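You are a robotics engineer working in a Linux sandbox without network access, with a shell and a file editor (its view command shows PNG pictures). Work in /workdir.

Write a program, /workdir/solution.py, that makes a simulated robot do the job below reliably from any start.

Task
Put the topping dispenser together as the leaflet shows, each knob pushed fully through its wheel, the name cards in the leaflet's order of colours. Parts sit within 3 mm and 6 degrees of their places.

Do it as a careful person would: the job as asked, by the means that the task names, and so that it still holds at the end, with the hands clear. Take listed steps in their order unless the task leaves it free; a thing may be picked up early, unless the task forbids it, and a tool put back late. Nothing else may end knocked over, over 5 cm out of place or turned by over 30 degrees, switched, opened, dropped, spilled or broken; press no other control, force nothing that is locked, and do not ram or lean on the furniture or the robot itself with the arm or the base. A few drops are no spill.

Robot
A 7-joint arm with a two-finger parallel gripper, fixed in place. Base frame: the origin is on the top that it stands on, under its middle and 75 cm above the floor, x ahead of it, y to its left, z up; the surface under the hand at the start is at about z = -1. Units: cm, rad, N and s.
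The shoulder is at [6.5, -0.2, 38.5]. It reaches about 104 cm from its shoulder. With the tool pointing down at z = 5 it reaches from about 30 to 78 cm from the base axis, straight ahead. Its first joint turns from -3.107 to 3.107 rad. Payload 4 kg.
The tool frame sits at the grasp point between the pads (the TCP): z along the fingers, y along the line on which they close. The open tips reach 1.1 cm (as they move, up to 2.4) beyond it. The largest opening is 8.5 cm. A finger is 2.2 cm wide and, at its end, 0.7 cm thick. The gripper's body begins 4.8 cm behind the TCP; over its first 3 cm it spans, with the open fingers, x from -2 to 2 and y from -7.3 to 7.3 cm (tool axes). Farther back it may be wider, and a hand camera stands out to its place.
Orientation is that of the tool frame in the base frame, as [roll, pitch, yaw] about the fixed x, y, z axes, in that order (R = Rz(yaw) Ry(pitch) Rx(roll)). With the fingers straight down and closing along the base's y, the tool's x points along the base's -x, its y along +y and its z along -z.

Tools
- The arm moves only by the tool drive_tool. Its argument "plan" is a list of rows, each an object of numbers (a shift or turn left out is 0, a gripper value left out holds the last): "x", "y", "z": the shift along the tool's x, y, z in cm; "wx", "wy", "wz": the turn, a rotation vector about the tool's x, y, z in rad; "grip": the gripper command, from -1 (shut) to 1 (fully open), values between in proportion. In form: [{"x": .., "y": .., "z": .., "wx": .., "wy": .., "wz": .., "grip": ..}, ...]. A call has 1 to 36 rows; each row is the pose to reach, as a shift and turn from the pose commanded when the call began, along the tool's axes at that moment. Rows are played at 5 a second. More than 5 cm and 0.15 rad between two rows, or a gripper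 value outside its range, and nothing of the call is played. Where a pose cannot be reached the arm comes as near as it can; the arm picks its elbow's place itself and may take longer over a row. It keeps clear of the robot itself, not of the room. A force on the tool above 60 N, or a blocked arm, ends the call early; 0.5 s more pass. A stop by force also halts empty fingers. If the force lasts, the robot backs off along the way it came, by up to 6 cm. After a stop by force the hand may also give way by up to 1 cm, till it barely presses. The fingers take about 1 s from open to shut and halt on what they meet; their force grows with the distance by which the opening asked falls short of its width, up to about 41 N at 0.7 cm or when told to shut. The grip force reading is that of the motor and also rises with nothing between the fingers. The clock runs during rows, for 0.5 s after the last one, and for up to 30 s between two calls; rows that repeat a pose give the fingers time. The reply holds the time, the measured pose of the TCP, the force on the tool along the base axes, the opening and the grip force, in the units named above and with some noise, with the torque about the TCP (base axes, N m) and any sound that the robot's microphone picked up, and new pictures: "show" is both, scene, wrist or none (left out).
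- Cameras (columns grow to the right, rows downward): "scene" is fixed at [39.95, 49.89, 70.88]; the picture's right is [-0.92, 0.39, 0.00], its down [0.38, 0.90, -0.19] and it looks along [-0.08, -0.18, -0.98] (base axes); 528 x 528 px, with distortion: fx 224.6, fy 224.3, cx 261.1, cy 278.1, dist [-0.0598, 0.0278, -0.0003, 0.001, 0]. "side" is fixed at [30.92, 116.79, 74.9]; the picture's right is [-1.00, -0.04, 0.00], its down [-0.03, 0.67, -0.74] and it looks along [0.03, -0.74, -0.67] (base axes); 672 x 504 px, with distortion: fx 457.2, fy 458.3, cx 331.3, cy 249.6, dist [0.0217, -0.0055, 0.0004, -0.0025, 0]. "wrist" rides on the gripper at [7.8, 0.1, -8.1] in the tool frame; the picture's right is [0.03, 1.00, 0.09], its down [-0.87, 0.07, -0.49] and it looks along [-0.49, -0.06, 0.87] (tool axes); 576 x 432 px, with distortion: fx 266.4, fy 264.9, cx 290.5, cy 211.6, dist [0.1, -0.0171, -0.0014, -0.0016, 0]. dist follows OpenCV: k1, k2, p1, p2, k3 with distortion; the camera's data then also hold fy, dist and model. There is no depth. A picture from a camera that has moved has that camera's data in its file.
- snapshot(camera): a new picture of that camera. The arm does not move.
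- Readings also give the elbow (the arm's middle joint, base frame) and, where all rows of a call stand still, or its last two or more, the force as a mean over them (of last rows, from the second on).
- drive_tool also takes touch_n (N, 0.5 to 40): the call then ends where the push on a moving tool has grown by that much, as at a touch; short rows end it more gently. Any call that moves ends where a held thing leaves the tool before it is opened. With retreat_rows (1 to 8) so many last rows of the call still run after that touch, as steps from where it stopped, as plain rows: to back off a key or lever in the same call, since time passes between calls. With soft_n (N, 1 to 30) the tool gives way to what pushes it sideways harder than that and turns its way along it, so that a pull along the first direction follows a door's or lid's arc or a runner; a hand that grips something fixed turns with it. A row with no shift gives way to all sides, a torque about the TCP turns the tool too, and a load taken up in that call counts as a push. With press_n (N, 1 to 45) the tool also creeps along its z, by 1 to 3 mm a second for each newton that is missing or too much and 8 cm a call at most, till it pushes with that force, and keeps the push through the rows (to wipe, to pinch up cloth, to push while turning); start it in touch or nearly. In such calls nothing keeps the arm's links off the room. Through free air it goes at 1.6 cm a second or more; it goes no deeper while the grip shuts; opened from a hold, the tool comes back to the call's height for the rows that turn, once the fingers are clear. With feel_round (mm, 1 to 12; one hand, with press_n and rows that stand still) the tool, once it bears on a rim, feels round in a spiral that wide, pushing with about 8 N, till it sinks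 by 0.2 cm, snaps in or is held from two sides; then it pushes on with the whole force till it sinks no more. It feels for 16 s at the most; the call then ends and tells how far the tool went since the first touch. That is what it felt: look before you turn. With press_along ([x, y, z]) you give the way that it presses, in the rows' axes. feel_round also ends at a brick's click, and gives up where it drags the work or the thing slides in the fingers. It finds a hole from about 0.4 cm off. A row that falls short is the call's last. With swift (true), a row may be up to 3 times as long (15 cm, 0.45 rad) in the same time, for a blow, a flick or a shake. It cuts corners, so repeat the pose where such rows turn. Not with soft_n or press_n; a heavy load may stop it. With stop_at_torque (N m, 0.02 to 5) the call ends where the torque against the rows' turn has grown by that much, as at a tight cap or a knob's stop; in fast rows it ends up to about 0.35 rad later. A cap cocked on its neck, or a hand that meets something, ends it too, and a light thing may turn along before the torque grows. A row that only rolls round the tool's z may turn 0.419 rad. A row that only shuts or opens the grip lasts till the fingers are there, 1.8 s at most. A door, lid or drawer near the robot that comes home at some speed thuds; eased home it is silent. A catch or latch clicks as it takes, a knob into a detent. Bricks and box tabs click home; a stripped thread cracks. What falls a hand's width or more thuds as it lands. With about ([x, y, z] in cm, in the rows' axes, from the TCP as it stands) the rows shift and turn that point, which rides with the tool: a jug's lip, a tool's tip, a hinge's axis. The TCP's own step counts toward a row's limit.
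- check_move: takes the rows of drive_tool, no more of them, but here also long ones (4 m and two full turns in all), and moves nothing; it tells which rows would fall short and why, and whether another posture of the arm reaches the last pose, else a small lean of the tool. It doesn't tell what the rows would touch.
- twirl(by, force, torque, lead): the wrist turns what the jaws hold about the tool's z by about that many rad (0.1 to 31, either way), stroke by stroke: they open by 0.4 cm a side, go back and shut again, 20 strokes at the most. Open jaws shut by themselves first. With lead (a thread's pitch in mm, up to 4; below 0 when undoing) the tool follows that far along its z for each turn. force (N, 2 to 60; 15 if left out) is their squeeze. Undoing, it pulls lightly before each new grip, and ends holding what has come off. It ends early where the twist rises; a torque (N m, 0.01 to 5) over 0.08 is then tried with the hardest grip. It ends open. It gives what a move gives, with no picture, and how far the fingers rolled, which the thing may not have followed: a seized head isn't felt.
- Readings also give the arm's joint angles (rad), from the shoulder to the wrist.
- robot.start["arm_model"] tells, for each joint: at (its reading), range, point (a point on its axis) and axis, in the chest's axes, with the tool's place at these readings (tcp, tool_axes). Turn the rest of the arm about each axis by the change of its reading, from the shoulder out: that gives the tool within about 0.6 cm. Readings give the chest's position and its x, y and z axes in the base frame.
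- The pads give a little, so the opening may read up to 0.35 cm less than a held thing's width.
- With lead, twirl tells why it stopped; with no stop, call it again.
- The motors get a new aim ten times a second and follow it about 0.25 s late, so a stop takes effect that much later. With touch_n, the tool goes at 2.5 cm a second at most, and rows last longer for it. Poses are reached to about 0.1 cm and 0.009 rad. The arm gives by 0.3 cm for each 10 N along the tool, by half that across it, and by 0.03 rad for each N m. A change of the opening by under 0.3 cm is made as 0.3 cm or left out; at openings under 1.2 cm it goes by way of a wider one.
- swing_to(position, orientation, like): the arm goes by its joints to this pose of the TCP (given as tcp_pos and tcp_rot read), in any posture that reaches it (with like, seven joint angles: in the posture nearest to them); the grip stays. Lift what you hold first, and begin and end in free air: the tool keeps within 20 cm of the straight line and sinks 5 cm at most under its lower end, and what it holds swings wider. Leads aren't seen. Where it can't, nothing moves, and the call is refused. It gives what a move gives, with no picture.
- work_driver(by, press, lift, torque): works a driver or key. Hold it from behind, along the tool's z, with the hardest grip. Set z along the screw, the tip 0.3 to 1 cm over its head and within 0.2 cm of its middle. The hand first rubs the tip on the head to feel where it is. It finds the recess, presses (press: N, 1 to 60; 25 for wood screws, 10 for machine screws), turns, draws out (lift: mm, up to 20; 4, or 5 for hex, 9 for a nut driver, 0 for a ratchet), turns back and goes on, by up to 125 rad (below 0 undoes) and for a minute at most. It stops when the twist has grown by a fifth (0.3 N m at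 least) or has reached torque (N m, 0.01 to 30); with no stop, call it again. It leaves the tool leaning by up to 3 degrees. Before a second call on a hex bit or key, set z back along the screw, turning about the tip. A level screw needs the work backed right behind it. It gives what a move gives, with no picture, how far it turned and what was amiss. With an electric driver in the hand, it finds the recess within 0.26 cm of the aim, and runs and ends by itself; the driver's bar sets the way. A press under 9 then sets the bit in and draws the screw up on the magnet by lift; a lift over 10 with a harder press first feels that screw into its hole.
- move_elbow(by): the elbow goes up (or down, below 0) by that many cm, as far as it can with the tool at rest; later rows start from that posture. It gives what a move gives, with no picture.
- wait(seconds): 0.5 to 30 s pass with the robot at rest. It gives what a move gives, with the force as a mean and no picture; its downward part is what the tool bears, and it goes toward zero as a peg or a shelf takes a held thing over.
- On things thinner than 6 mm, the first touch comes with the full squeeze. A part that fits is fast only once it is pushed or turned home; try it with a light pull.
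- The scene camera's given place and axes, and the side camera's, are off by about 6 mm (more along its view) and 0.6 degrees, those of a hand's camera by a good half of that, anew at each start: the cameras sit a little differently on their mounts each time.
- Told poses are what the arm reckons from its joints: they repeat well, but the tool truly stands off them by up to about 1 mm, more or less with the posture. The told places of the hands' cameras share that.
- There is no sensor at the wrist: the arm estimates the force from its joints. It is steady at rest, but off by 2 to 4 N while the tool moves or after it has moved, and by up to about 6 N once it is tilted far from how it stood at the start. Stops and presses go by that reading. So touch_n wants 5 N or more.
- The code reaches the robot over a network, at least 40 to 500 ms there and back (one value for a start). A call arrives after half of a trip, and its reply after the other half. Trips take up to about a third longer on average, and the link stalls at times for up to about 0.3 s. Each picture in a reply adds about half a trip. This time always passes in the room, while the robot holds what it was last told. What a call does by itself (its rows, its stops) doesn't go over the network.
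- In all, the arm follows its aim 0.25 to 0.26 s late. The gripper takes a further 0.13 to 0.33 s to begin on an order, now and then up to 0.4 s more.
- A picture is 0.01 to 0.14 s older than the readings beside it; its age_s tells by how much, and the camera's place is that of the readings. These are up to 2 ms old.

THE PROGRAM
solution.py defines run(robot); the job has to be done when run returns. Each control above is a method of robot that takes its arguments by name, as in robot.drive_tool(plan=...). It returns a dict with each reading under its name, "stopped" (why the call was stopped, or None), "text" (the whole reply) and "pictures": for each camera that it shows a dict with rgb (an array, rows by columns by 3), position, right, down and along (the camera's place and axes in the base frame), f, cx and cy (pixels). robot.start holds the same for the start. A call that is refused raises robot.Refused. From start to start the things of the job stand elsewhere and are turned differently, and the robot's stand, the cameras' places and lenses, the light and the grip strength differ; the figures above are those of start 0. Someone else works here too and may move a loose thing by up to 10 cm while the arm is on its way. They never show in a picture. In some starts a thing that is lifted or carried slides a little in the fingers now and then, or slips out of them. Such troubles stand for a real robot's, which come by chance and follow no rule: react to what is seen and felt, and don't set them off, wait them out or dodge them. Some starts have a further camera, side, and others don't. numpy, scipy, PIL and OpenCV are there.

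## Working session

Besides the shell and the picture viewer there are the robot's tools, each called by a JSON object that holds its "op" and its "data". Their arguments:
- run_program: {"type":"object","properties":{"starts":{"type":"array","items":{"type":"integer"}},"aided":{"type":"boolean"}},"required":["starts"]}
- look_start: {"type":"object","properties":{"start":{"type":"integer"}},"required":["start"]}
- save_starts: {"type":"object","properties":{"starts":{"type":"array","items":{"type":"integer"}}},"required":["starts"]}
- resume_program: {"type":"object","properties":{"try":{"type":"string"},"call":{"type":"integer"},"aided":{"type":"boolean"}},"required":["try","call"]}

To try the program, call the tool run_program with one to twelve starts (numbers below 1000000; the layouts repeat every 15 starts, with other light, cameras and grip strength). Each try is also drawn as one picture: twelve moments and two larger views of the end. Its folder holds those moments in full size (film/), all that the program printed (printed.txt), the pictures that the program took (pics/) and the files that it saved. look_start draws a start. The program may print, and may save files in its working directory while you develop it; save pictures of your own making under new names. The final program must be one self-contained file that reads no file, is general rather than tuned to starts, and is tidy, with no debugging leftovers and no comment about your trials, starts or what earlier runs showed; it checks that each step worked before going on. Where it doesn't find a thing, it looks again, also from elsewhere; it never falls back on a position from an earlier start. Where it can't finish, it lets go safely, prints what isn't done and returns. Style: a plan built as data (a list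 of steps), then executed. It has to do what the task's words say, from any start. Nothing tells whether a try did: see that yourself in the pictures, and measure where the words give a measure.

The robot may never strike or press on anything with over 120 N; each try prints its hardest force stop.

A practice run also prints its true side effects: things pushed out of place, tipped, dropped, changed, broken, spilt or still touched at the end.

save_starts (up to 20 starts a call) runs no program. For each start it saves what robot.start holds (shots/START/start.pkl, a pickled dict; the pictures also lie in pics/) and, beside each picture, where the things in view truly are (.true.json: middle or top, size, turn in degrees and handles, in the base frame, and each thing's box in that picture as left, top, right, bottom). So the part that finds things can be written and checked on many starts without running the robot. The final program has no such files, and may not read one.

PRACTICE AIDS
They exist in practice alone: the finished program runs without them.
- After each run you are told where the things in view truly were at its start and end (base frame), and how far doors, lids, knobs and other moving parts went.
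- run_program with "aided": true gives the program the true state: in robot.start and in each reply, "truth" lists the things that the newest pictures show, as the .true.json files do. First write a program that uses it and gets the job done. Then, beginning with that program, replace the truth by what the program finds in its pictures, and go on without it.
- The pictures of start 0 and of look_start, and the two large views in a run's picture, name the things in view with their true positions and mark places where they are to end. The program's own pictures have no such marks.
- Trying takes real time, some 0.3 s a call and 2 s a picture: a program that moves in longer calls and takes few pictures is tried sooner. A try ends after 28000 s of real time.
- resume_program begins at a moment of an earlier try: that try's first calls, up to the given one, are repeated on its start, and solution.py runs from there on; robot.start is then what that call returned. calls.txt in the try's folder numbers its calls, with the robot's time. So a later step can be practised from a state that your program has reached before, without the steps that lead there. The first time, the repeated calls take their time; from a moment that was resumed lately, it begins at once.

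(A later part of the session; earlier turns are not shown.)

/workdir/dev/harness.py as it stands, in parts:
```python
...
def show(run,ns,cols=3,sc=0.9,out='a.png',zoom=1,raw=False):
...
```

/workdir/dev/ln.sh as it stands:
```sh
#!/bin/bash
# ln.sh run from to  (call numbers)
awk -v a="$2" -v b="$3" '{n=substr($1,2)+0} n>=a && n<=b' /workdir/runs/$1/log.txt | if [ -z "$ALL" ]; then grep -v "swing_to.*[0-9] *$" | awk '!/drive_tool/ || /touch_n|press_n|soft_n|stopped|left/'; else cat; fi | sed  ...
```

```bash
cd /workdir; cat src/e_arm.py src/f_kinds.py
```

```text
# ----------------------------------------------------------------------------------------------
# The arm
# ----------------------------------------------------------------------------------------------

SHOULDER = np.array([6.0, 0.0, 38.5])
UPPER_ARM, FOREARM, WRIST_TO_TCP = 42.1, 31.4, 30.95
FULL_OPENING = 8.5
POINTING_DOWN = turn(X, math.pi)


class Trouble(Exception):
    """Something didn't go as planned: at a spot, or else at the hand."""

    def __init__(self, what, spot=None):
        super().__init__(what)
        self.spot = spot


def clamp(value, low, high):
    return max(low, min(value, high))


def joints_for(pose):
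    """The joint angles for a tool pose, whatever their ranges.

    The elbow is up, but where the wrist is nearly straight it leans sideways with the tool.
    """
    out = pose[:3, 3] - WRIST_TO_TCP * pose[:3, 2] - SHOULDER
    stretch = np.linalg.norm(out)
    elbow = math.acos(clamp((stretch ** 2 - UPPER_ARM ** 2 - FOREARM ** 2) / (2 * UPPER_ARM * FOREARM), -1, 1))
    rise = math.atan2(FOREARM * math.sin(elbow), UPPER_ARM + FOREARM * math.cos(elbow))
    line = rotation(Z * math.atan2(out[1], out[0])) @ rotation(Y * math.acos(out[2] / stretch))
    down, aside, ahead = pose[:3, 2] @ line
    straightness = clamp((0.55 + elbow - rise - math.atan2(down, ahead)) / 0.35, 0, 1)
    upper = line @ rotation(Z * straightness * clamp(math.atan2(aside, down), -0.5, 0.5)) @ rotation(-Y * rise)
    wrist = rotation(-Y * elbow) @ upper.T @ pose[:3, :3] * (-1, -1, 1)
    return np.r_[ball_angles(upper, math.atan2(out[1], out[0])), elbow, ball_angles(wrist, 0)] * (1, 1, -1, 1, -1, 1, -1)


def ball_angles(axes, near):
    """The turns about z, y and z that make up a rotation, with the first of them nearest to an angle."""
    first = near + wrapped(math.atan2(axes[1, 2], axes[0, 2]) - near, math.pi)
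    rest = rotation(-Z * first) @ axes
    return first, math.atan2(rest[0, 2], rest[2, 2]), math.atan2(rest[1, 0], rest[1, 1])


def forearm_pose(joints):
    base, lift, twist, elbow = joints[:4]
    return frame(SHOULDER) @ turn(Z, base) @ turn(Y, lift) @ turn(Z, -twist) @ shift(z=UPPER_ARM) @ turn(Y, elbow)


def pose_for(joints):
    roll, bend, spin = joints[4:]
    return (forearm_pose(joints) @ shift(z=FOREARM) @ turn(Z, -roll) @ turn(Y, bend) @ turn(Z, math.pi - spin)
            @ shift(z=WRIST_TO_TCP))


def strain(joints):
    """How near a posture is to the ends of the joints' ranges; infinite beyond them."""
    base, lift, twist, elbow, roll, bend, spin = joints
    if not (abs(base) < 2.7 and abs(twist) < 1.1 and 0.25 < elbow < 2.49 and abs(roll) < (1.5 if bend > 0.2 else 0.4)
            and bend < 1.97 and abs(spin) < 2.93 and UPPER_ARM * math.sin(lift) + FOREARM * math.sin(lift + elbow) > 14):
        return math.inf
    return (max(abs(spin) - 2.4, 0) * 2 + max(0.5 - elbow, 0) * 2 + max(elbow - 2.35, 0) * 4
            + max(bend - 1.75, 0) * 3 + abs(twist))


def steps_between(pose, goal, longest):
    """Poses along the straight way to a goal, no further apart than a row may be."""
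    step = difference(pose, goal)
    count = math.ceil(max(np.linalg.norm(step[:3]) / longest, np.linalg.norm(step[3:]) / 0.14, 1))
    return [nudged(pose, step * (k + 1) / count) for k in range(count)]


def nearest_on(way, pose):
    """The pose on a way that is nearest to a pose."""
    weights, feet = np.array([1, 1, 1, 100, 100, 100]), []
    for start, end in zip(way, way[1:]):
        step = difference(start, end)
        share = difference(start, pose) @ (weights * step) / (step @ (weights * step) + 1e-9)
        feet.append(nudged(start, clamp(share, 0, 1) * step))
    return min(feet, key=lambda foot: difference(foot, pose) ** 2 @ weights, default=pose)


def sweep(start, joints, goal, count=None):
    """Pairs of a pose and its joint angles along the way to a goal on which all joints move evenly."""
    change, error = joints_for(goal) - joints, difference(pose_for(joints), start)
    count = count or math.ceil(np.abs(change) @ (14, 14, 10, 10, 6, 6, 3) + 0.01)
    return [(nudged(pose_for(joints + share * change), (1 - share) * error), joints + share * change)
            for share in np.linspace(0, 1, count + 1)[1:]]


class Arm:
    def __init__(self, robot):
        self.robot, self.grip, self.holding = robot, 1.0, False
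        self.note(robot.start)

    def note(self, reply, way=()):
        """Takes in a reply. The aim is the pose last commanded: the way's end, or where on it the tool stopped."""
        self.pose = frame(reply["tcp_pos"], Rotation.from_euler("xyz", reply["tcp_rot"]).as_matrix())
        self.opening, self.joints = reply["gripper_width"], np.array(reply["joint angles"])
        self.stopped, self.reply = reply["stopped"], reply
        self.aim = self.pose if not way else nearest_on(way, self.pose) if self.stopped else way[-1]
        if "out of reach" in reply["text"] or apart(self.aim, self.pose)[0] > 1.5:
            self.aim = self.pose
        if self.holding and self.opening < (self.grip + 1) / 2 * FULL_OPENING + 0.1:
            self.holding = False
            raise Trouble("it slipped out of the fingers")

    def sync(self):
        """In free air the tool is at its aim: corrects an aim that was misjudged at a stop."""
        if apart(self.aim, self.pose)[0] > 0.12:
            self.aim = self.pose

    def follow(self, way, longest=4.5, rest=0, **options):
        """Drives through the poses of a way and rests for some rows. False if it was stopped."""
        poses = [self.aim]
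        for goal in way:
            poses += steps_between(poses[-1], goal, longest)
        poses = poses[1:] + poses[-1:] * rest
        while poses:
            rows = [difference(self.aim, pose) for pose in poses[:36]]
            rows = list(itertools.takewhile(lambda row: np.linalg.norm(row[3:]) < 2.9, rows))
            plan = [dict(zip(("x", "y", "z", "wx", "wy", "wz"), map(float, row)), grip=self.grip) for row in rows]
            try:
                self.note(self.robot.drive_tool(plan=plan, **options), [self.aim, *poses[:len(rows)]])
            except self.robot.Refused as refusal:
                raise Trouble(f"a move was refused ({refusal})") from refusal
            (cm, rad), poses = apart(self.pose, poses[len(rows) - 1]), poses[len(rows):]
            if self.stopped or cm > 1.5 or rad > 0.1:
                return False
            poses = steps_between(self.aim, poses[0], longest) + poses[1:] if poses else []
        return True

    def set_opening(self, cm):
        self.grip, self.holding = float(clamp(2 * cm / FULL_OPENING - 1, -1, 1)), False
        self.note(self.robot.drive_tool(plan=[dict(grip=self.grip)] * 2), [self.aim] * 2)

    def close_on(self, width, squeeze):
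        self.set_opening(width - squeeze)
        self.holding = max(width - squeeze, width - 0.6, 0) + 0.1 < self.opening < width + 0.3

    def swing(self, goal):
        """Goes to a pose with all joints moving evenly. False if it was stopped."""
        count = math.ceil(abs(joints_for(goal)[0] - self.joints[0]) / 1.2 + 0.01)
        for pose, joints in sweep(self.pose, self.joints, goal, count):
            try:
                reply = self.robot.swing_to(position=pose[:3, 3].tolist(), like=joints.tolist(),
                                            orientation=Rotation.from_matrix(pose[:3, :3]).as_euler("xyz").tolist())
                self.note(reply, [pose])
            except self.robot.Refused:
                self.follow([between for between, _ in sweep(self.pose, self.joints, pose)])
            if self.stopped or apart(self.pose, pose)[0] > 1.5:
                return False
        return True

    def cross(self, way):
        """Goes to the end of a way, in the usual posture. What is held is carried gently. False if it was stopped."""
        if self.holding and not self.follow(way, 3.5, rest=1) and self.stopped:
            return False
        return self.swing(way[-1])

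# ----------------------------------------------------------------------------------------------
# How each kind of thing lies, is taken and goes in
# ----------------------------------------------------------------------------------------------

@dataclass(eq=False)
class Grasp:
    pose: np.ndarray  # of the tool, in the thing's frame
    width: float  # on which the fingers close
    opening: float  # with which they come
    cost: float  # 0.5 or more for a grasp that serves only to lay the thing down another way


def pinches(contact, across, width, opening, depth, leans, copies=(np.eye(4),), cost=0.0):
    """Grasps that close along across on a contact, which then lies depth behind the fingertips.

    The fingers point down, leaned about the line on which they close by each of the leans (degrees).
    """
    grasps = []
    for lean, side, copy in itertools.product(leans, (1, -1), copies):
        along = rotation(across * lean * DEG) @ -Z
        pose = frame(contact - (tip_reach(width) - depth) * along, np.c_[np.cross(side * across, along), side * across, along])
        grasps.append(Grasp(copy @ pose, width, opening, cost))
    return grasps


def pokes(contact, leans):
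    """Tool poses at which the edge of the shut fingertips, leading along y, touches a contact."""
    edge = np.array([1.1, 0, tip_reach(0) - 0.45])
    return [frame(contact) @ turn(X, lean * DEG) @ turn(Z, math.pi / 2) @ POINTING_DOWN @ frame(-edge) @ side
            for lean in leans for side in turns(Z, 2)]


def lying(shape, *attitudes):
    """Each attitude, raised so that the shape rests on z = 0."""
    return [moved(attitude, -Z * apply(attitude, shape.corners)[:, 2].min()) for attitude in attitudes]


def both(first, second):
    return [a @ b for a in first for b in second]


def card_grasps():
    """A card is taken by its edges, upright or off the table, or where these can't be reached, by its faces."""
    def depth(lean):
        """With it the fingers just clear the table that the card lies on."""
        sine, cosine = abs(math.sin(lean * DEG)), math.cos(lean * DEG)
        return (0.08 - max(0.65 * sine, 1.1 * sine - 0.45 * cosine)) / cosine

    faces = both(turns(Z, 2), [shift(z=1.7) @ turn(X, math.pi / 2)])
    grasps = pinches(2.75 * Z, X, 5.6, 6.4, 0.7, range(-60, 61, 5))
    for lean, height in ((35, 1.05), (45, 1.55), (55, 1.9)):
        grasps += pinches(height * Z, X, 5.6, 6.4, depth(90 - lean), (-lean, lean), cost=0.4)
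    for lean, off in itertools.product((0, 25, -25), (0, 0.9, -0.9)):
        for contact, across, width in ((off * Y, X, 5.6), (2 * off * X, Y, 3.4)):
            grasps += pinches(contact, across, width, width + 0.8, depth(lean), [lean], faces, cost=0.5 + abs(off))
    return grasps + pinches(2.9 * Z, Y, 0.4, 2.0, 0.5, (-20, 0, 20), cost=1.0)


@dataclass(eq=False)
class Kind:
    name: str
    shape: Shape
    hull: Shape  # what others keep clear of
    yaws: range  # degrees at which a search tries it
    rests: list = field(default_factory=lambda: [np.eye(4)])  # how it can lie on the table; the usual way first
    sign: Shape = None  # what a search looks for, if not all of it
    lookalikes: list = field(default_factory=lambda: [np.eye(4)])  # turns that a search doesn't tell apart
    twins: list = field(default_factory=lambda: [np.eye(4)])  # turns that leave it as it is
    glances: int = 2  # in how many views a search tries each spot
    wobble: float = 0.3  # degrees by which it may lie off level
    margin: float = 0.4
    grasps: list = ()
    squeeze: float = 1.0  # cm by which the opening asked falls short of its width
    count: int = 3
    host: "Kind" = None
    seat: tuple = (0, 0, 0)  # its place in the host's frame
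    way_in: tuple = (0, 0, 0)  # from where it is let go to where it is just free of the host
    short: tuple = (0, 0, 0)  # from its place to where it is let go; the rest is a push
    play: float = 0.1  # its room to each side as it goes in
    standoff: float = 0.5  # the least distance from the host at which it doesn't hide it
    twist: float = 0.0  # by how much it is turned to and fro about its y axis as it goes in
    pushes: list = ()  # tool poses at which the shut fingers touch it for that push
    slack: float = math.inf  # how far it may slide out of the fingers and still be put in

    @property
    def outward(self):
        """The axis of its seat along which it comes out."""
        return unit(np.array(self.way_in, float)).round()


def nearest_twin(kind, pose, goal):
    return min(kind.twins, key=lambda twin: apart(pose @ twin, goal)[1])


def make_kinds():
    quarter, half = math.pi / 2, math.pi
    every_lean, some_leans, upright = range(-180, 180, 15), range(-45, 46, 15), np.eye(4)
    stand = Kind("stand", stand_shape(), Shape([box(17, 4.6, (0, STAND_TOP)), box(17, (-7.2, 0), (6.2, RAIL_TOP)),
                                                box(17, (-7.2, 0), (0, 0.4))]), range(0, 360, 8),
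                 lookalikes=[shift(k * PITCH) for k in (0, -1, 1)], margin=0.15, count=1)
    tray = Kind("tray", tray_shape(), tray_shape(), range(0, 360, 10), margin=0.0,
                lookalikes=[upright, shift(y=-11.2) @ turn(Z, half)], count=1)
    leaflet = Kind("leaflet", leaflet_shape(), Shape([prism([(0, 0), (15, 26.3), (20, 26.3), (20, 0)], 0, 20.7)], 2),
                   range(0, 360, 8), sign=leaflet_shape((0, 20.7), (0, 9.5)), glances=3, margin=1.0, count=1)

    catcher = Kind("crumb catcher", catcher_shape(), Shape([box(14.85, 5.6, (0, 1.6))]), range(0, 180, 6),
                   twins=turns(Z, 2), grasps=pinches(-5.45 * Y + 1.15 * Z, Y, 0.3, 2.4, 0.6, [0, -20, 20], turns(Z, 2)),
                   count=1, host=stand, seat=(0, -2.55, STAND_FLOOR), short=(0, -4.5, 0.2), way_in=(0, -5.7, 1.3),
                   pushes=pokes((0, -5.6, 0.7), [10, 17]), slack=0.5)

    shape = chute_shape()
    walls = mirrored([box((2.5, 2.8), 2.8, (SPIGOT, CHUTE_TOP))], X) + mirrored([box(2.5, (2, 2.8), (SPIGOT, 6.3)),
                                                                               box(2.5, (2.5, 2.8), (6.3, CHUTE_TOP))], Y)
    faces = both(turns(Z, 4), [shift(z=4.1) @ turn(Y, quarter)])
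    chute = Kind("chute", shape, Shape(walls + [box(2.1, 1.6, (0, SPIGOT))]), range(0, 360, 15),
                 lying(shape, upright, turn(X, quarter), turn(Y, quarter), turn(X, half)),
                 lookalikes=turns(Z, 4)[:2], twins=turns(Z, 2),
                 grasps=pinches(4.5 * Z, X, 5.6, 7.2, 1.2, every_lean, turns(Z, 4)[:2])
                 + pinches(2.2 * Z, Y, 5.6, 6.6, 0.6, some_leans, faces, cost=0.5)
                 + pinches(2.65 * Z, X, 5.0, 6.0, 0.45, [0], faces, cost=1.5)
                 + pinches(0.6 * Z, Y, 3.2, 4.4, 0.4, (150, 180, 210), cost=0.5)
                 + pinches(2.65 * X + 6 * Z, X, 0.3, 2.0, 0.8, [0], turns(Z, 2), cost=1.0),
                 host=stand, seat=(0, 0, STAND_TOP - SPIGOT), way_in=(0, 0, SPIGOT))

    shape = wheel_shape()
    wheel = Kind("wheel", shape, Shape([prism(polygon(2.3, 6), 1, 1.85), box(0.8, 2.4, 0.8)]), range(0, 180, 20),
                 lying(shape, upright, turn(X, quarter)), lookalikes=turns(Z, 12)[:6],
                 twins=both(turns(Z, 2), turns(Y, 6)),
                 grasps=pinches(1.95 * Z, X, 2.45, 4.0, 0.9, (-10, 0, 10), turns(Y, 6))
                 + pinches(1.95 * Z, X, 2.45, 4.0, 0.75, (-30, -20, 20, 30), turns(Y, 6))
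                 + pinches(0 * Z, Y, 4.8, 6.4, 0.9, every_lean, cost=0.5)
                 + pinches(0 * Z, X, 4.6, 6.2, 0.9, every_lean, turns(Y, 3), cost=1.0),
                 host=chute, seat=(0, 0, AXLE_HEIGHT), way_in=(0, 0, 3.6))

    shape = knob_shape()
    knob = Kind("knob", shape, Shape([prism(polygon(1.7, 8), 1, (-4.35, -2.4)), box(0.5, (-2.4, KNOB_TIP), 0.5)]),
                range(0, 360, 12), lying(shape, turn(X, -11 * DEG), upright, turn(X, quarter)), twins=turns(Y, 6),
                lookalikes=[shift(y=KNOB_HEAD) @ turn(Z, k * 14 * DEG) @ shift(y=-KNOB_HEAD) for k in range(-3, 4)],
                wobble=2.5, margin=0.2,
                grasps=pinches(KNOB_HEAD * Y + 1.3 * Z, Y, 1.95, 3.1, 0.5, [0], turns(Y, 36))
                + pinches(KNOB_HEAD * Y, X, 3.3, 4.9, 0.5, some_leans, turns(Y, 12), cost=1.0),
                host=chute, seat=(0, -2.8 - KNOB_SHOULDER, AXLE_HEIGHT), way_in=(0, -5.7, 0), twist=22 * DEG,
                slack=0.17)

    shape = hopper_shape()
    hopper = Kind("hopper", shape, Shape([box(3.25, 3.25, (0, 2)), box(4.3, 4.3, (2, HOPPER_TOP))]), range(0, 360, 15),
                  lying(shape, upright, turn(X, quarter), turn(X, half)), twins=turns(Z, 4), glances=3, margin=0.3,
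                  grasps=pinches(-4.15 * Y + 10 * Z, Y, 0.3, 2.6, 1.5, range(-50, 51, 10), turns(Z, 4))
                  + pinches(0 * Z, X, 6.5, 8.0, 0.75, range(90, 271, 15), turns(Z, 4)[:2], cost=1.0),
                  host=chute, seat=(0, 0, CHUTE_TOP - COLLAR_DEPTH), way_in=(0, 0, COLLAR_DEPTH), standoff=3.0)

    shape = lid_shape()
    lid = Kind("lid", shape, Shape([box(4.4, 4.4, (0, 1.3)), box(1.2, 1.2, (1.3, 3.3))]), range(0, 360, 15),
               lying(shape, upright, turn(X, half - 24 * DEG)), twins=turns(Z, 4),
               grasps=pinches(2.7 * Z, X, 2.4, 4.4, 0.85, range(-56, 57, 8), turns(Z, 36)[:18]),
               host=hopper, seat=(0, 0, HOPPER_TOP - LIP), way_in=(0, 0, LIP))

    cards, hull = {}, Shape([box(2.8, 0.2, (0, 1.5)), box(2.1, 0.2, (0, 3.4))], 0.2)
    for colour, rgb in CARD_COLOURS.items():
        shape = card_shape(rgb)
        cards[colour] = Kind(colour + " card", shape, hull, range(0, 360, 12), lying(shape, turn(X, quarter), upright),
                             twins=turns(Z, 2), margin=0.1, grasps=card_grasps(), squeeze=0.3, count=1,
                             host=stand, seat=(0, SLOT_Y, RAIL_TOP - 1.2), way_in=(0, 0, 1.2), play=0.07)
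    return stand, tray, leaflet, catcher, chute, wheel, knob, hopper, lid, cards


STAND, TRAY, LEAFLET, CATCHER, CHUTE, WHEEL, KNOB, HOPPER, LID, CARDS = make_kinds()
STACK, BAYS = (CHUTE, WHEEL, KNOB, HOPPER, LID), (-1, 0, 1)
BEFORE_STAND = Shape([box(17, (-14, -7), (0, 1))])
DOORSTEP = Kind("room to work in", BEFORE_STAND, BEFORE_STAND, range(0))
ROBOT_PIECES = [prism(polygon(11, 12), 2, (-2, 7)), box((-10, 12.5), (-12.5, 21.7), (7, 11)),
                prism(polygon(5.2, 8) + SHOULDER[:2], 2, (11, 33)), prism(polygon(3.5, 8) + (-4.5, 17.2), 2, (11, 90))]
ROBOT = Kind("robot", Shape([Piece(piece.corners, finish=VAGUE) for piece in ROBOT_PIECES]), Shape(ROBOT_PIECES, 2),
             range(0), margin=0.8)
```

```bash
cd /workdir/dev; ALL=1 ./ln.sh 042_start46 350 390
```

```text
[350 2 [31.85 21.49 15.09] F [4.4, -3.8, -1.8] w 2.27 0.1 
[351 5 [32. 21.36 22.01] F [1.3, -3.0, -3.1] w 2.27 0 
[353 swing_to 0 [34.26 13.35 20.13] F [2.1, -4.0, -0.5] w 2.27 0.1 
[354 stand 0.85 0.01 0.06 0 / 0 0.0 0.0
[354 host 0.94 -0.02 -0.05 -0.01 / 0 0 -0.3
[354 measure knob (middle) 0.72 0.03 0.06 -0.05 / 1.3 0.7 0.4
[354 STEP 10 knob (right) 20:08:49
[354 take knob [40. 44.1 2. ] tilt 3 w 1.95
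[355 2 [34.25 13.36 20.12] F [2.3, -4.1, -0.5] w 3.1 0.1 
[356 swing_to 0 [43.24 45.22 12.08] F [0.6, -3.7, -1.5] w 3.1 0.1 
[357 settle knob 0.83 0 -0.04 0 / -0.6 0.1 0.0
[358 3 t9 [43.26 44.9 5.1 ] F [0.2, -2.9, -1.8] w 3.1 0.1 
[359 2 [43.27 44.9 5.11] F [0.3, -2.9, -1.7] w 0.97 0 
[360 2 [43.27 44.88 5.21] F [-0.1, -2.7, -2.4] w 3.1 0 
[361 5 [43.1 45.21 12.18] F [-0.7, -5.1, -2.0] w 3.1 0.2 
[361 TROUBLE in grip the fingers didn't close on it
[361 look_again [43.1 45.2 12.2]
[362 2 [43.1 45.24 18. ] F [0.2, -5.3, -0.7] w 3.1 0 
[363 swing_to 0 [43.61 39.4 23.71] F [1.5, -3.4, -2.2] w 3.1 0.1 
[365 swing_to 0 [50.12 29.79 17.57] F [3.6, -3.7, -3.0] w 3.1 0 
[367 swing_to 0 [50.04 45.82 23.4 ] F [1.9, -3.5, -1.8] w 3.1 0 
[369 swing_to 0 [36.82 43.56 23.52] F [0.5, -4.9, -2.7] w 3.1 0.2 
[370 settle orange card 0.95 -0.01 0.02 0 / 0 0.1 -0.1
[370 settle purple card 0.95 -0.03 0.03 0 / 0 0 -0.3
[370 settle teal card 0.88 -0.02 0.03 -0.01 / -0.1 0 -0.0
[370 leads knob 4 [(1.02, [41.2, 47.0, 2.0]), (1.02, [41.2, 46.9, 2.0]), (1.0, [41.2, 46.9, 1.9])] cpu 134
[370 accept knob [41.2 47. 2. ] up [-0.13 0.07 0.99]
[370 STEP 11 chute (right) 20:09:33
[372 swing_to 0 [36.08 26.48 18.85] F [2.6, -2.0, -2.4] w 3.1 0 
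[373 stand 0.8 -0.05 -0.05 0 / 0 0 0.1
[373 measure chute (right) 0.78 0.01 -0.05 0.02 / -0.1 0 -0.2
[373 take knob [41.2 47. 2. ] tilt 8 w 1.95
[374 2 [36.08 26.48 18.85] F [2.5, -2.1, -2.6] w 3.1 0.1 
[375 swing_to 0 [44.93 49.12 11.87] F [0.0, -4.6, 0.0] w 3.1 0 
[376 settle knob 0.67 -0.18 -0.06 -0.03 / -3.9 -3.4 1.6
[377 3 t9 [44.57 47.82 5.13] F [-0.8, -2.2, 1.0] w 3.1 0.1 
[378 2 [44.57 47.86 5.16] F [-0.9, -2.3, -0.2] w 1.91 36.3 
[379 5 [44.51 47.88 7.72] F [0.9, -4.6, -2.0] w 1.91 37.2 
[380 held 0.49 -0.03 -0.01 -0.21 / 0.2 -1.0 -0.1
[381 3 [41.45 47.95 18.08] F [0.4, -4.3, -3.2] w 1.51 1.2 
[382 18 [41.43 47.75 17.95] F [0.9, -5.9, -3.8] w 0.97 0.1 stopped in row 1: the held thing left the tool; the commanded pose is now the measured one
[382 TROUBLE in go it slipped out of the fingers
[383 2 [41.48 47.74 18. ] F [0.5, -5.7, -3.5] w 2.16 0.2 
[383 look_again [41.4 47.8 18. ]
[384 swing_to 0 [42. 41.99 23.69] F [1.3, -5.1, -1.8] w 2.16 0 
[386 swing_to 0 [48.4 32.31 17.53] F [3.7, -3.2, -1.4] w 2.16 0 
[388 swing_to 0 [48.38 48.4 23.35] F [1.0, -6.2, -1.2] w 2.16 0.2 
[390 swing_to 0 [35.17 46.06 23.48] F [-0.7, -3.6, -2.2] w 2.16 0 
```

```bash
cd /workdir/dev; cat harness.py | head -150; cat lib.py | head -80
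```

```text
from lib import *
import lib,traceback,time
R=None
def ORDER(k): return BAYS[::-1] if k in (HOPPER,LID) else BAYS
def fmt(d): return ' '.join(f'{x:.2f}' for x in d[:3])+' / '+' '.join(f'{x/DEG:.1f}' for x in d[3:])
def name(t): return getattr(getattr(t,'kind',None),'name',type(t).__name__)
def save_state(h,tag,**extra):
    B=h.bench
    pickle.dump(dict(parts=[(p.kind.name,p.pose,p.bay,p.on is not None) for p in B.parts],table=B.table,spots=B.spots,foreign=B.foreign,cam=h.camera.pose,mount=h.mount,grip=h.arm.grip,
        reply={k:v for k,v in h.arm.reply.items() if k!='pictures'},held=h.held and (h.held.kind.name,h.held.pose),**extra),open(f'mine/{tag}.pkl','wb'))
def load_state(f,robot=None):
    S=pickle.load(open(f,'rb')); B=Bench(); B.parts=[Part(KINDS[n],p) for n,p,_,_ in S['parts']]; B.table=S['table']; B.spots=S.get('spots',[]); B.foreign=S.get('foreign',B.foreign)
    B.stand=(B.of(STAND)+[None])[0]
    for p,(_,_,bay,on) in zip(B.parts,S['parts']): p.bay=bay; p.on=B.stand if on else None
    h=Hand.__new__(Hand); h.bench=B; h.camera=Camera(); h.camera.pose=S['cam']; h.mount=S['mount']; h.held=S['held'] and Part(KINDS[S['held'][0]],S['held'][1])
    h.arm=Arm.__new__(Arm); h.arm.robot=robot; h.arm.grip=S['grip']; h.arm.holding=False; h.arm.note(dict(S['reply'],stopped=None))
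    h.arm.holding=bool(h.held)
    return h,S
def instrument(r):
    def wrap(cls,m,after):
        f=getattr(cls,m)
        def g(self,*a,**k):
            post=after(self,*a)
            try: out=f(self,*a,**k)
            except Trouble as t:
                if not getattr(t,'said',0):
                    r.say('TROUBLE in',m,str(t)); t.said=1
                if m=='advance': print(f'[{r.n}] {a[0]}: {t}')
                raise
            if callable(post): post(out)
            return out
        setattr(cls,m,g)
    def keep():
        if os.path.exists(f'mine/{r.n:03d}.png'): save_state(r.hand,f'{r.n:03d}')
    def held(s,v,*a):
        p=s.hand.held.pose
        return lambda o:(r.say('  held',o and round(o,2),fmt(difference(inverse(s.hand.held.pose),inverse(p)))),keep())
    def stand(s,v):
        a=s.bench.stand.pose
        return lambda o:(r.say('  stand',round(o,2),fmt(difference(a,s.bench.stand.pose))),keep())
    def host(s,v,step):
        h=s.bench.host(step.kind,step.bay); b=h.pose
        if h is not s.bench.stand: return lambda o:(r.say('  host',round(o,2),fmt(difference(b,h.pose))),keep())
    def settle(s,part,views,*a):
        p=part.pose
        if part not in s.parts: return lambda o:setattr(part,'merit',o)
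        return lambda o:(r.say('  settle',part.kind.name,round(o,2),fmt(difference(p,part.pose))),keep())
    wrap(Fitter,'see_held',held); wrap(Fitter,'see_host',host); wrap(Fitter,'see_stand',stand); wrap(Bench,'settle',settle)
    wrap(Fitter,'measure',lambda s,step,p,*a:lambda o:(r.say('  measure',step,round(o,2),fmt(s.bench.off_seat(p))),keep()))
    wrap(Fitter,'grip',lambda s,p,g:r.say(' take',p.kind.name,p.place[:3,3].round(1),'tilt',round(tilt(p.place@g.pose)/DEG),'w',g.width))
    def ins(s,step,twin,*a):
        tool=s.tool_for(step,twin); r.say(' insert tilt',round(tilt(tool)/DEG),tool[:3,3].round(2)); seat=s.bench.seat(step.kind,step.bay); n=r.n
        return lambda o:r.say(' inserted',step,'probes',(r.n-n+2)//4,((s.arm.pose[:3,3]-tool[:3,3])@seat[:3,:3]).round(2))
    wrap(Fitter,'insert',ins); wrap(Fitter,'lay_down',lambda s,p:r.say(' lay_down',p[:3,3].round(1)))
    def drive(s,step,twin):
        r.drive=(s.bench.seat(KNOB,step.bay),twin@inverse(s.hand.held.pose),[]); r.say(' drive tilt',round(tilt(s.arm.pose)/DEG))
        return lambda o:r.say(' driven',*r.drive[2])
    def stroke(s,step):
        seat,grasp,L=r.drive; arm=s.arm; d=[difference(seat,p@inverse(grasp)) for p in (arm.pose,arm.aim)]; f=np.array(arm.reply['force'])@seat[:3,:3]
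        def post(o):
            L.append(f'{o[0]:.{1+(o[0]<0.7)}f}/{o[1]:.0f}/{o[2]:.0f}'); r.say(f'    push arm {d[0][1]:.2f} short {o[0]:.2f} lean {o[1]:.1f} kink {o[2]:.1f} dip {-d[1][3]/DEG:.1f} F {-f[1]:.0f} give {d[1][1]-d[0][1]:.2f}'); keep()
        return post
    wrap(Fitter,'drive_home',drive); wrap(Fitter,'see_knob_and_chute',stroke)
    wrap(Fitter,'see_wheel',lambda s,*a:lambda o:s.hand.held and r.say(f'  wheel {o[0]:.2f} {o[1]/DEG:.0f}'))
    wrap(Bench,'search',lambda s,k,*a:lambda o:(len(a)<3 or a[2]) and r.say(' search',k.name,[(p.middle.round(0).tolist(),np.round(getattr(p,'merit',0),2).tolist()) for p in o],f'cpu {time.process_time():.0f}'))
    wrap(Bench,'leads',lambda s,k,v,*a:lambda o:(r.say(' leads',k.name,len(v),[(round(float(m),2),p.middle.round(1).tolist()) for m,p in o[:3]],f'cpu {time.process_time():.0f}'),keep()))
    wrap(Survey,'accept',lambda s,p:lambda o:(r.say(' accept',p.kind.name,p.middle.round(1),'up',p.pose[2,:3].round(2)),keep()))
    for c,m in ((Hand,'go'),(Hand,'look_at'),(Fitter,'advance'),(Fitter,'put_aside')): wrap(c,m,lambda *a:None)
    wrap(Survey,'look_again',lambda s,p:(r.say(' look_again',p.round(1)),save_state(s.hand,f'again{r.n}',n=r.n,colours=r.colours)))
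    wrap(Survey,'read_colours',lambda s:lambda o:(setattr(r,'colours',o),r.say(o)))
    def step(s,st):
        k=r.k=r.__dict__.get('k',-1)+1; r.say('STEP',k,st,time.strftime('%H:%M:%S')); save_state(s.hand,f'step{k}',colours=r.colours,n=r.n)
    wrap(Job,'carry_out',step); wrap(Job,'finish',lambda s:(r.say('FINISH'),save_state(s.hand,'step99',colours=r.colours,n=r.n)))
    wrap(Hand,'look',lambda s:lambda o:(setattr(r,'hand',s),keep()))
def job_from(h):
    j=Job.__new__(Job); j.bench,j.hand,j.survey,j.fitter=h.bench,h,Survey(h),Fitter(h); return j
def scene_at(run,n):
    """the view of call n, with the state after its fits"""
    d,R=records(run); h,S=load_state(f'{d}/mine/{n:03d}.pkl'); p=picture(d,R,n)
    v=View(p,h.camera,[Body(finger_shape(round(h.arm.opening,1)),told_pose(p)@inverse(h.mount))]); v.n=n
    if h.held: h.held.on=v.riders[0]
    return h,v
def show(run,ns,cols=3,sc=0.9,out='a.png',zoom=1,raw=False):
    ims=[]
    for n in ns:
        r=run
        if isinstance(n,tuple): r,n=n
        h,v=scene_at(r,n); P=h.bench.parts+[h.held]*bool(h.held)
        im=overlay(v,[] if raw else [p for p in P if p.kind not in (ROBOT,LEAFLET)],P,sc=zoom,crop=False)
        if zoom>1:
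            c=np.int32(v.project(apply(v.riders[0].pose,(0,0,4)))*zoom); x,y=np.clip(c-(288,216),0,np.array(im.shape[1::-1])-(576,432)); im=np.ascontiguousarray(im[y:y+432,x:x+576])
        cv2.putText(im,f'{r} {n}',(5,20),0,0.6,(255,0,255),2); ims.append(im)
    mont(ims,cols,sc,out)
def crops(run,ns,box,sc=2,cols=3,out='a.png',gamma=0.8):
    d,R=records(run); ims=[]
    for n in ns:
        im=np.ascontiguousarray(picture(d,R,n)['rgb'][box[1]:box[3],box[0]:box[2]]); im=cv2.resize(im,None,fx=sc,fy=sc,interpolation=cv2.INTER_CUBIC); im=(255*(im/255.)**gamma).astype(np.uint8); cv2.putText(im,f'{n}',(5,20),0,0.6,(255,0,255),2); ims.append(im)
    mont(ims,cols,1,out)
def wire(v,pieces,pose=np.eye(4),im=None,col=(255,0,255),gamma=0.6):
    if im is None: im=np.ascontiguousarray((255*(v.rgb/255.)**gamma).astype(np.uint8))
    for pc in pieces:
        for a,b in pc.edges():
            q=v.project(apply(pose,np.linspace(a,b,40))); ok=v.shows(q,-50)
            for i in range(39):
                if ok[i] and ok[i+1]: cv2.line(im,tuple(np.int32(q[i]+.5)),tuple(np.int32(q[i+1]+.5)),col,1)
    return im
import os
for _k in ("OMP_NUM_THREADS","OPENBLAS_NUM_THREADS"): os.environ[_k]="1"
import glob,pickle,json,sys,os
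from PIL import Image
_src=''.join(open(f).read() for f in sorted(glob.glob('/workdir/src/*.py')))
import hashlib
_f=f'/tmp/src_{hashlib.md5(_src.encode()).hexdigest()[:4]}.py'; open(_f,'w').write(_src)
exec(compile(_src,_f,'exec'))
np.set_printoptions(precision=3,suppress=True,linewidth=170)
def tool_of(o): return frame(o['tcp_pos'],Rotation.from_euler('xyz',o['tcp_rot']).as_matrix())
def pkv(run,n,cam):
    f=glob.glob(f'/workdir/runs/{run}*/m_{n:02d}_*.pkl')[0]
    o=pickle.load(open(f,'rb'))
    v=View(list(o['pictures'].values())[0],cam,[Body(Shape(fingers(o['gripper_width']),0.25),tool_of(o))]); v.o=o; v.name=f.split('/')[-1]
    return v
def overlay(view,bodies,others=(),sc=2,crop=True,gamma=0.8):
    im=cv2.resize(view.rgb,None,fx=sc,fy=sc,interpolation=cv2.INTER_CUBIC); im=(255*(im/255.)**gamma).astype(np.uint8)
    allp=[]
    for b in bodies:
        o=Outline(view,b,others,most=2000)
        if not len(o.points): continue
        o.search(2.5); r=o.residuals()[0]; px=o.locate()[1]; allp.append(px)
        for p,s,m in zip(px,o.strength,r):
            col=(255,0,0) if s==0 else (0,255,0) if abs(m)<0.7 else (255,255,0)
            q=(p+0.5)*sc-0.5
            cv2.circle(im,(int(round(q[0])),int(round(q[1]))),1,col,-1)
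    if crop and allp:
        a=np.vstack(allp); lo=np.maximum(a.min(0)-25,0)*sc; hi=(a.max(0)+25)*sc
        im=im[int(lo[1]):int(hi[1]),int(lo[0]):int(hi[0])]
    return np.ascontiguousarray(im)
def mont(ims,cols,sc,out):
    ims=[cv2.resize(i,None,fx=sc,fy=sc,interpolation=cv2.INTER_CUBIC if sc>1 else cv2.INTER_AREA) if sc!=1 else i for i in ims]
    rows=[ims[i:i+cols] for i in range(0,len(ims),cols)]
    W=np.zeros((sum(max(i.shape[0] for i in r) for r in rows),max(sum(i.shape[1] for i in r) for r in rows),3),np.uint8); y=0
    for r in rows:
        x=0
        for i in r: W[y:y+i.shape[0],x:x+i.shape[1]]=i; x+=i.shape[1]
        y+=max(i.shape[0] for i in r)
    Image.fromarray(W).save('/workdir/v/'+out)
def plane(v,pose,ax,at,ur,vr,s=40,grid=1.0,gamma=0.7):
    """view rectified on the plane axis ax = at of pose; first other axis to the right, second upward"""
    a=np.arange(ur[0],ur[1],1/s);b=np.arange(vr[1],vr[0],-1/s)
    A,B=np.meshgrid(a,b); P=np.insert(np.stack([A,B],-1),ax,at,axis=-1)
    uv=v.project(apply(pose,P)).astype(np.float32)
    im=cv2.remap(v.rgb,uv[...,0],uv[...,1],cv2.INTER_CUBIC); im=(255*(im/255.)**gamma).astype(np.uint8)
    xs=np.arange(np.ceil(ur[0]/grid)*grid,ur[1],grid); ys=np.arange(np.ceil(vr[0]/grid)*grid,vr[1],grid)
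    for x in xs:
        for y in ys:
            cv2.drawMarker(im,(int(round((x-ur[0])*s)),int(round((vr[1]-y)*s))),(255,0,255) if abs(x)<1e-6 or abs(y)<1e-6 else (255,255,0),cv2.MARKER_CROSS,5,1)
        cv2.putText(im,f'{x:g}',(int((x-ur[0])*s)-4,12),0,0.4,(255,0,0),1)
    for y in ys: cv2.putText(im,f'{y:g}',(1,int((vr[1]-y)*s)+4),0,0.4,(255,0,0),1)
    return im
def edge_report(sight,others=(),reach=4,minn=6):
    """per straight edge: the 2-dof offset that the views ask for"""
    G={}
    for v,b in sight:
        o=Outline(v,b,others,most=5000)
        if not len(o.points): continue
        o.search(reach); r,J,_=o.residuals()
        for p,t,s,m,j in zip(o.points,o.tangents,o.strength,r,J):
            if s<0.3: continue
            t=t*np.sign(t[np.abs(t).argmax()]); base=p-t*(p@t)
            G.setdefault((tuple(t.round(2)+0.),tuple(base.round(2)+0.)),[]).append((m,*j[:3]))
    for k,L in sorted(G.items()):
        if len(L)<minn: continue
        L=np.array(L); w=np.ones(len(L))
        for _ in range(6):
            N=L[:,1:].T@(L[:,1:]*w[:,None])+np.eye(3)*4; d=np.linalg.solve(N,L[:,1:].T@(L[:,0]*w)); w=1/(1+((L[:,0]-L[:,1:]@d)/0.5)**2)
        print(np.array(k[0]),np.array(k[1]),'n',len(L),'->',(np.array(k[1])+d).round(2),'sd',np.sqrt(np.diag(np.linalg.inv(N))).round(2))
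def rest(x,y,z,yaw): return shift(x,y,z)@turn(Z,yaw*DEG)
def truth(s):
    T={}
    for f in glob.glob(f'/workdir/shots/{s%15}/pics/*.true.json'):
        for t in json.load(open(f))['things']: T[(t['name'],tuple(t['centre']))]=t
    return list(T.values())
def true_stand(s):
    t=[t for t in truth(s) if 'stand' in t['name']][0]
    return rest(t['centre'][0],t['centre'][1],t['foot_top_z'][0],t['yaw'])@shift(0,1.3,0)

KINDS={k.name:k for k in [STAND,TRAY,LEAFLET,CATCHER,CHUTE,WHEEL,KNOB,HOPPER,LID,ROBOT,*CARDS.values()]}
```

```bash
cd /workdir/dev; python - <<'E'
from harness import *
show('042_start46',[357,370,376,380],cols=2,sc=1,zoom=2)
E
```

```text
(no output)
```

View /workdir/v/a.png

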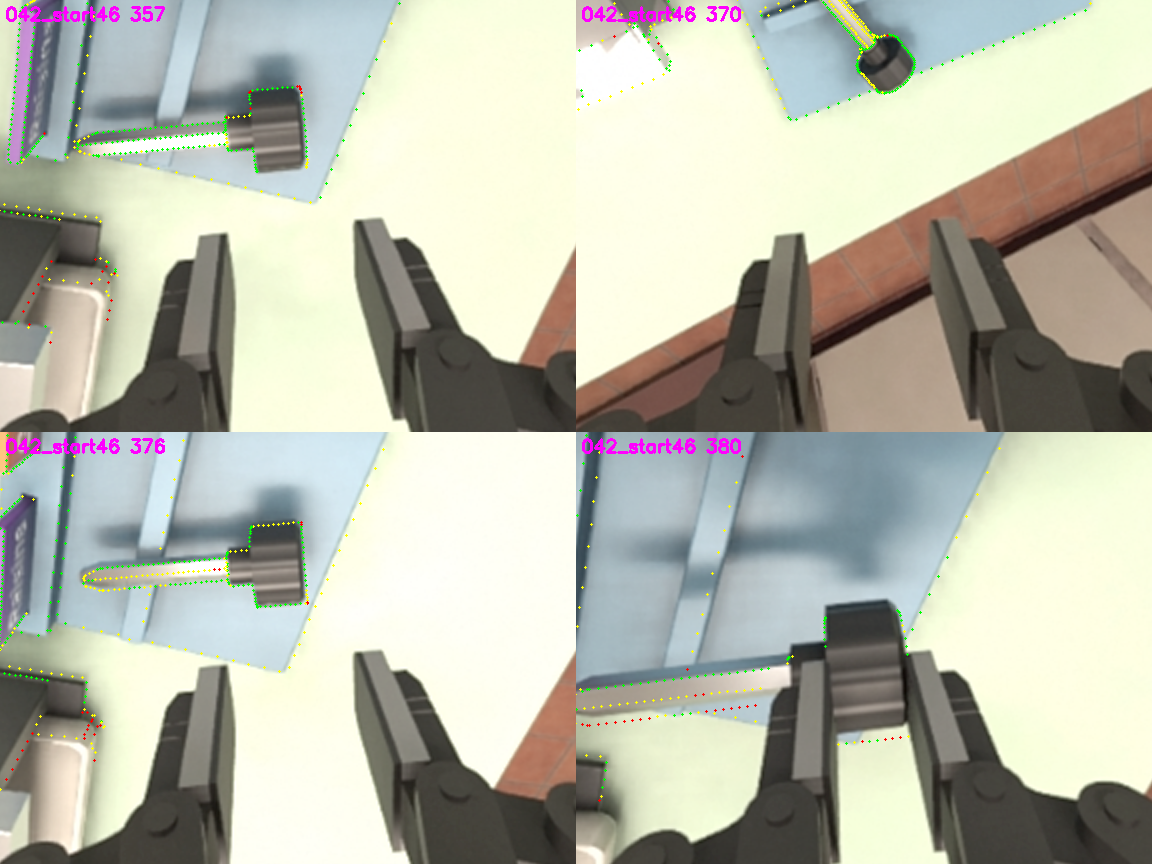

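```bash
cd /workdir/dev; ALL=1 ./ln.sh 042_start52 203 216; echo; ALL=1 ./ln.sh 042_start52 228 300 | grep -v swing_to | head -90
```

```text
[203 swing_to 0 [40.47 21.92 21.61] F [-0.4, -3.9, -1.6] w 3.2 0 
[204 stand 0.8 0.02 -0.04 -0.02 / 0 0 0.0
[204 host 0.86 0 0.02 0 / 0 0 0.4
[204 measure wheel (right) 0.82 -0.10 0 -0.04 / 0.2 -9.6 0.0
[204 STEP 8 knob (left) 19:52:49
[204 take knob [39.7 54.4 1.4] tilt 2 w 1.95
[205 2 [40.47 21.93 21.62] F [-0.3, -3.9, -1.6] w 3.2 0.1 
[206 swing_to 0 [43.2 54.73 11.48] F [-0.4, -1.2, -0.5] w 3.2 0 
[207 settle knob 0.9 -0.02 -0.02 -0.01 / 0.6 -0.7 -1.1
[208 3 t9 [43.17 54.34 4.41] F [-0.4, -0.7, 0.4] w 3.2 0.1 
[209 2 [43.17 54.38 4.49] F [0.2, -0.8, 1.6] w 1.91 22.9 
[210 5 [43.2 54.41 6.97] F [-1.4, -0.7, -1.9] w 1.91 23.0 
[211 held 0.73 -0.01 -0.01 0 / 0 0 0.2
[212 4 [40.31 54.41 22.01] F [-0.1, -1.1, -1.4] w 1.87 23.5 
[213 36 [46.02 37.63 19.46] F [-0.8, -0.1, -0.1] w 0.97 0.1 stopped in row 14: the held thing left the tool; the commanded pose is now the measured on
[213 TROUBLE in go it slipped out of the fingers
[214 2 [46.03 37.62 19.46] F [-0.6, 0.1, 0.0] w 2.16 0 
[214 look_again [46. 37.6 19.5]
[215 swing_to 0 [43.92 32.96 23.6 ] F [-0.6, 0.1, -1.3] w 2.16 0.1 

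[229 leads knob 5 [(0.85, [44.3, 31.4, 0.4]), (0.79, [44.3, 31.4, 0.3]), (0.77, [44.2, 31.3, 0.3])] cpu 174
[229 accept knob [44.3 31.4 0.4] up [ 0.05 -0.17 0.98]
[229 STEP 9 chute (left) 19:54:47
[232 stand 0.82 0.02 0.03 0.01 / 0 0 0.1
[232 measure chute (left) 0.83 0.02 0.03 0 / 0.3 -0.1 0.2
[232 take knob [39.3 47.6 1.4] tilt 2 w 1.95
[233 2 [39.43 7.1 18.79] F [0.1, -3.7, -0.2] w 3.1 0 
[235 settle knob 0.88 0 0.01 0.01 / 0.3 -0.2 -0.8
[236 3 t9 [42.7 48.05 4.53] F [0.3, -1.3, 0.6] w 3.1 0 
[237 2 [42.67 48.03 4.52] F [0.4, -1.3, 0.8] w 1.87 23.8 
[238 5 [42.7 48.08 7.02] F [-0.4, -1.4, -1.7] w 1.87 23.4 
[239 held 0.76 -0.01 -0.01 0 / 0.1 -0.2 0.2
[240 4 [39.9 48.32 22.05] F [0.0, -0.5, -0.8] w 1.87 24.1 
[241 33 [43.31 3.39 14.36] F [1.0, -0.9, -1.0] w 1.87 23.8 
[243 held 0.77 -0.02 0.01 0.21 / 0.1 2.9 -0.1
[243 stand 0.83 0.02 0.04 0 / 0 0 -0.3
[243 host 0.66 -0.04 -0.04 0 / 0 0 -0.0
[243 TROUBLE in advance it has slid too far in the fingers
[243 lay_down [39.3 47.6 1.4]
[244 2 [43.27 3.45 22.05] F [-1.7, -0.8, -1.0] w 1.87 23.8 
[245 35 [42.71 48.07 13. ] F [1.1, -0.9, -1.3] w 1.87 24.3 
[247 3 t15 [42.64 48.05 7.69] F [0.2, -0.6, -0.9] w 1.87 24.0 
[248 held 0.78 0.02 0.01 0 / 0 -0.4 -0.0
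[249 9 t8 [42.69 48.16 5.02] F [-0.1, -1.5, 5.2] w 1.87 23.6 
[250 2 [42.69 48.15 5.02] F [0.3, -0.6, 0.3] w 2.59 0 
[251 5 [42.7 48.51 11.71] F [0.8, -0.6, -0.4] w 2.59 0.1 
[251 look_again [43.3 3.4 14.3]
[252 2 [42.65 48.45 18.06] F [-0.5, -1.0, -0.9] w 2.59 0.1 
[261 settle lid 0.77 0.03 0 -0.01 / -0.1 0 -0.1
[261 STEP 10 chute (left) 19:55:46
[264 stand 0.88 0 0 0 / 0 0 0.2
[264 measure chute (left) 0.9 0.02 -0.01 0 / 0.3 -0.2 0.2
[264 take knob [39.3 47.7 1.7] tilt 2 w 1.95
[265 2 [37.81 0.29 18.94] F [-0.3, -3.1, -2.4] w 3.13 0 
[267 settle knob 0.83 -0.15 -0.02 0.01 / -1.3 2.3 0.3
[268 3 t9 [42.67 48.11 4.89] F [-0.8, -1.6, -0.5] w 3.13 0.1 
[269 2 [42.6 48.13 4.93] F [-0.9, -1.5, 0.0] w 1.87 22.3 
[270 5 [42.65 48.09 7.44] F [-0.1, -1.1, -1.5] w 1.87 22.2 
[271 held 0.72 0 0.01 0 / 0.1 1.1 -0.2
[272 4 [39.96 48.31 21.95] F [0.1, 0.7, -1.0] w 1.87 22.2 
[273 34 [43.33 3.37 14.34] F [0.6, 0.1, -0.7] w 1.87 22.2 
[275 held 0.77 -0.01 0.01 0 / 0.1 1.0 -0.2
[275 stand 0.82 0 -0.02 0 / 0 0 -0.2
[275 host 0.68 -0.03 0 0 / 0 0.0 0.0
[276 3 t9 [40.73 3.73 14.42] F [0.7, 0.0, -1.0] w 1.87 22.9 
[277 held 0.82 -0.02 0.01 0 / 0.1 0.7 -0.2
[277 stand 0.79 0 0.02 0 / 0 0.0 0.1
[277 host 0.74 0 -0.01 0 / 0 0.1 0.2
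[278 8 [39.8 3.97 14.51] F [1.3, -0.6, 0.0] w 1.87 22.3 
[279 held 0.83 -0.02 0.01 0 / 0.1 0.4 -0.1
[279 stand 0.93 0 -0.01 0 / 0 0 0.0
[279 host 0.72 0 0.11 0 / -0.1 0.1 -0.1
[279 drive tilt 2
[280 25 [39.37 4.07 14.33] F [2.8, -3.6, 1.5] w 1.91 22.7 
[281 stand 0.88 0.01 -0.03 0 / 0 0 -0.1
[281 push arm -5.18 short 5.14 lean 0.8 kink 1.6 dip 4.5 F 3 give 0.18
[282 25 [39.01 4.08 14.19] F [2.0, -2.0, 0.8] w 1.91 22.5 
[283 stand 0.89 0.03 0.02 0 / 0 0.0 0.1
[283 push arm -4.83 short 4.78 lean 1.6 kink 4.0 dip 4.5 F 2 give 0.17
[284 25 [38.59 4.15 14.19] F [2.3, -2.3, 0.8] w 1.91 22.6 
[285 stand 0.83 -0.05 0.02 0 / 0 0.0 0.1
[285 push arm -4.45 short 4.42 lean 2.0 kink 4.4 dip 5.2 F 3 give 0.14
[286 25 [38.31 4.23 14.22] F [4.9, -1.9, 1.2] w 1.91 23.1 
[287 stand 0.76 -0.03 0 0 / 0 0 -0.1
[287 push arm -4.22 short 4.18 lean 2.5 kink 4.6 dip 6.2 F 5 give 0.25
[288 25 [38.02 4.22 14.2 ] F [6.1, -2.3, 3.8] w 1.94 23.0 
[289 stand 0.78 0.02 0 0 / 0 0 -0.1
[289 push arm -4.02 short 3.89 lean 1.1 kink 2.1 dip 7.2 F 6 give 0.37
[290 25 [37.79 4.26 14.24] F [4.9, -2.8, 1.4] w 1.94 23.2 
[291 stand 0.79 0.03 0.01 0 / 0 0.0 -0.0
[291 push arm -3.77 short 3.66 lean 1.2 kink 3.0 dip 7.0 F 5 give 0.33
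[292 25 [37.58 4.31 14.31] F [6.3, -2.2, 2.7] w 1.94 22.9 
[293 stand 0.7 -0.02 0 0 / 0 0 0.1
[293 push arm -3.57 short 3.48 lean 1.4 kink 2.6 dip 7.3 F 7 give 0.38
[294 25 [37.43 4.31 14.28] F [6.2, -2.9, 2.2] w 1.91 22.5 
[295 stand 0.72 0.01 0.02 0 / 0 0.0 0.1
[295 push arm -3.43 short 3.34 lean 1.0 kink 2.5 dip 7.3 F 7 give 0.43
[296 25 [37.3 4.37 14.33] F [6.2, -3.5, 2.3] w 1.91 22.5 
[297 stand 0.75 0 0.02 0 / 0 0 -0.1
[297 push arm -3.31 short 3.21 lean 0.8 kink 1.6 dip 7.3 F 7 give 0.45
[298 25 [37.19 4.4 14.27] F [6.3, -2.0, 1.5] w 1.8 19.6 
[299 stand 0.74 -0.02 0 0 / 0 0 0.0
[299 push arm -3.16 short 3.06 lean 0.9 kink 3.1 dip 6.9 F 7 give 0.43
[300 25 [36.95 5.4 13.87] F [-0.7, 0.7, 0.0] w 0.72 0.1 stopped in row 4: the held thing left the tool; the commanded pose is now the measured one
[300 TROUBLE in drive_home it slipped out of the fingers
```

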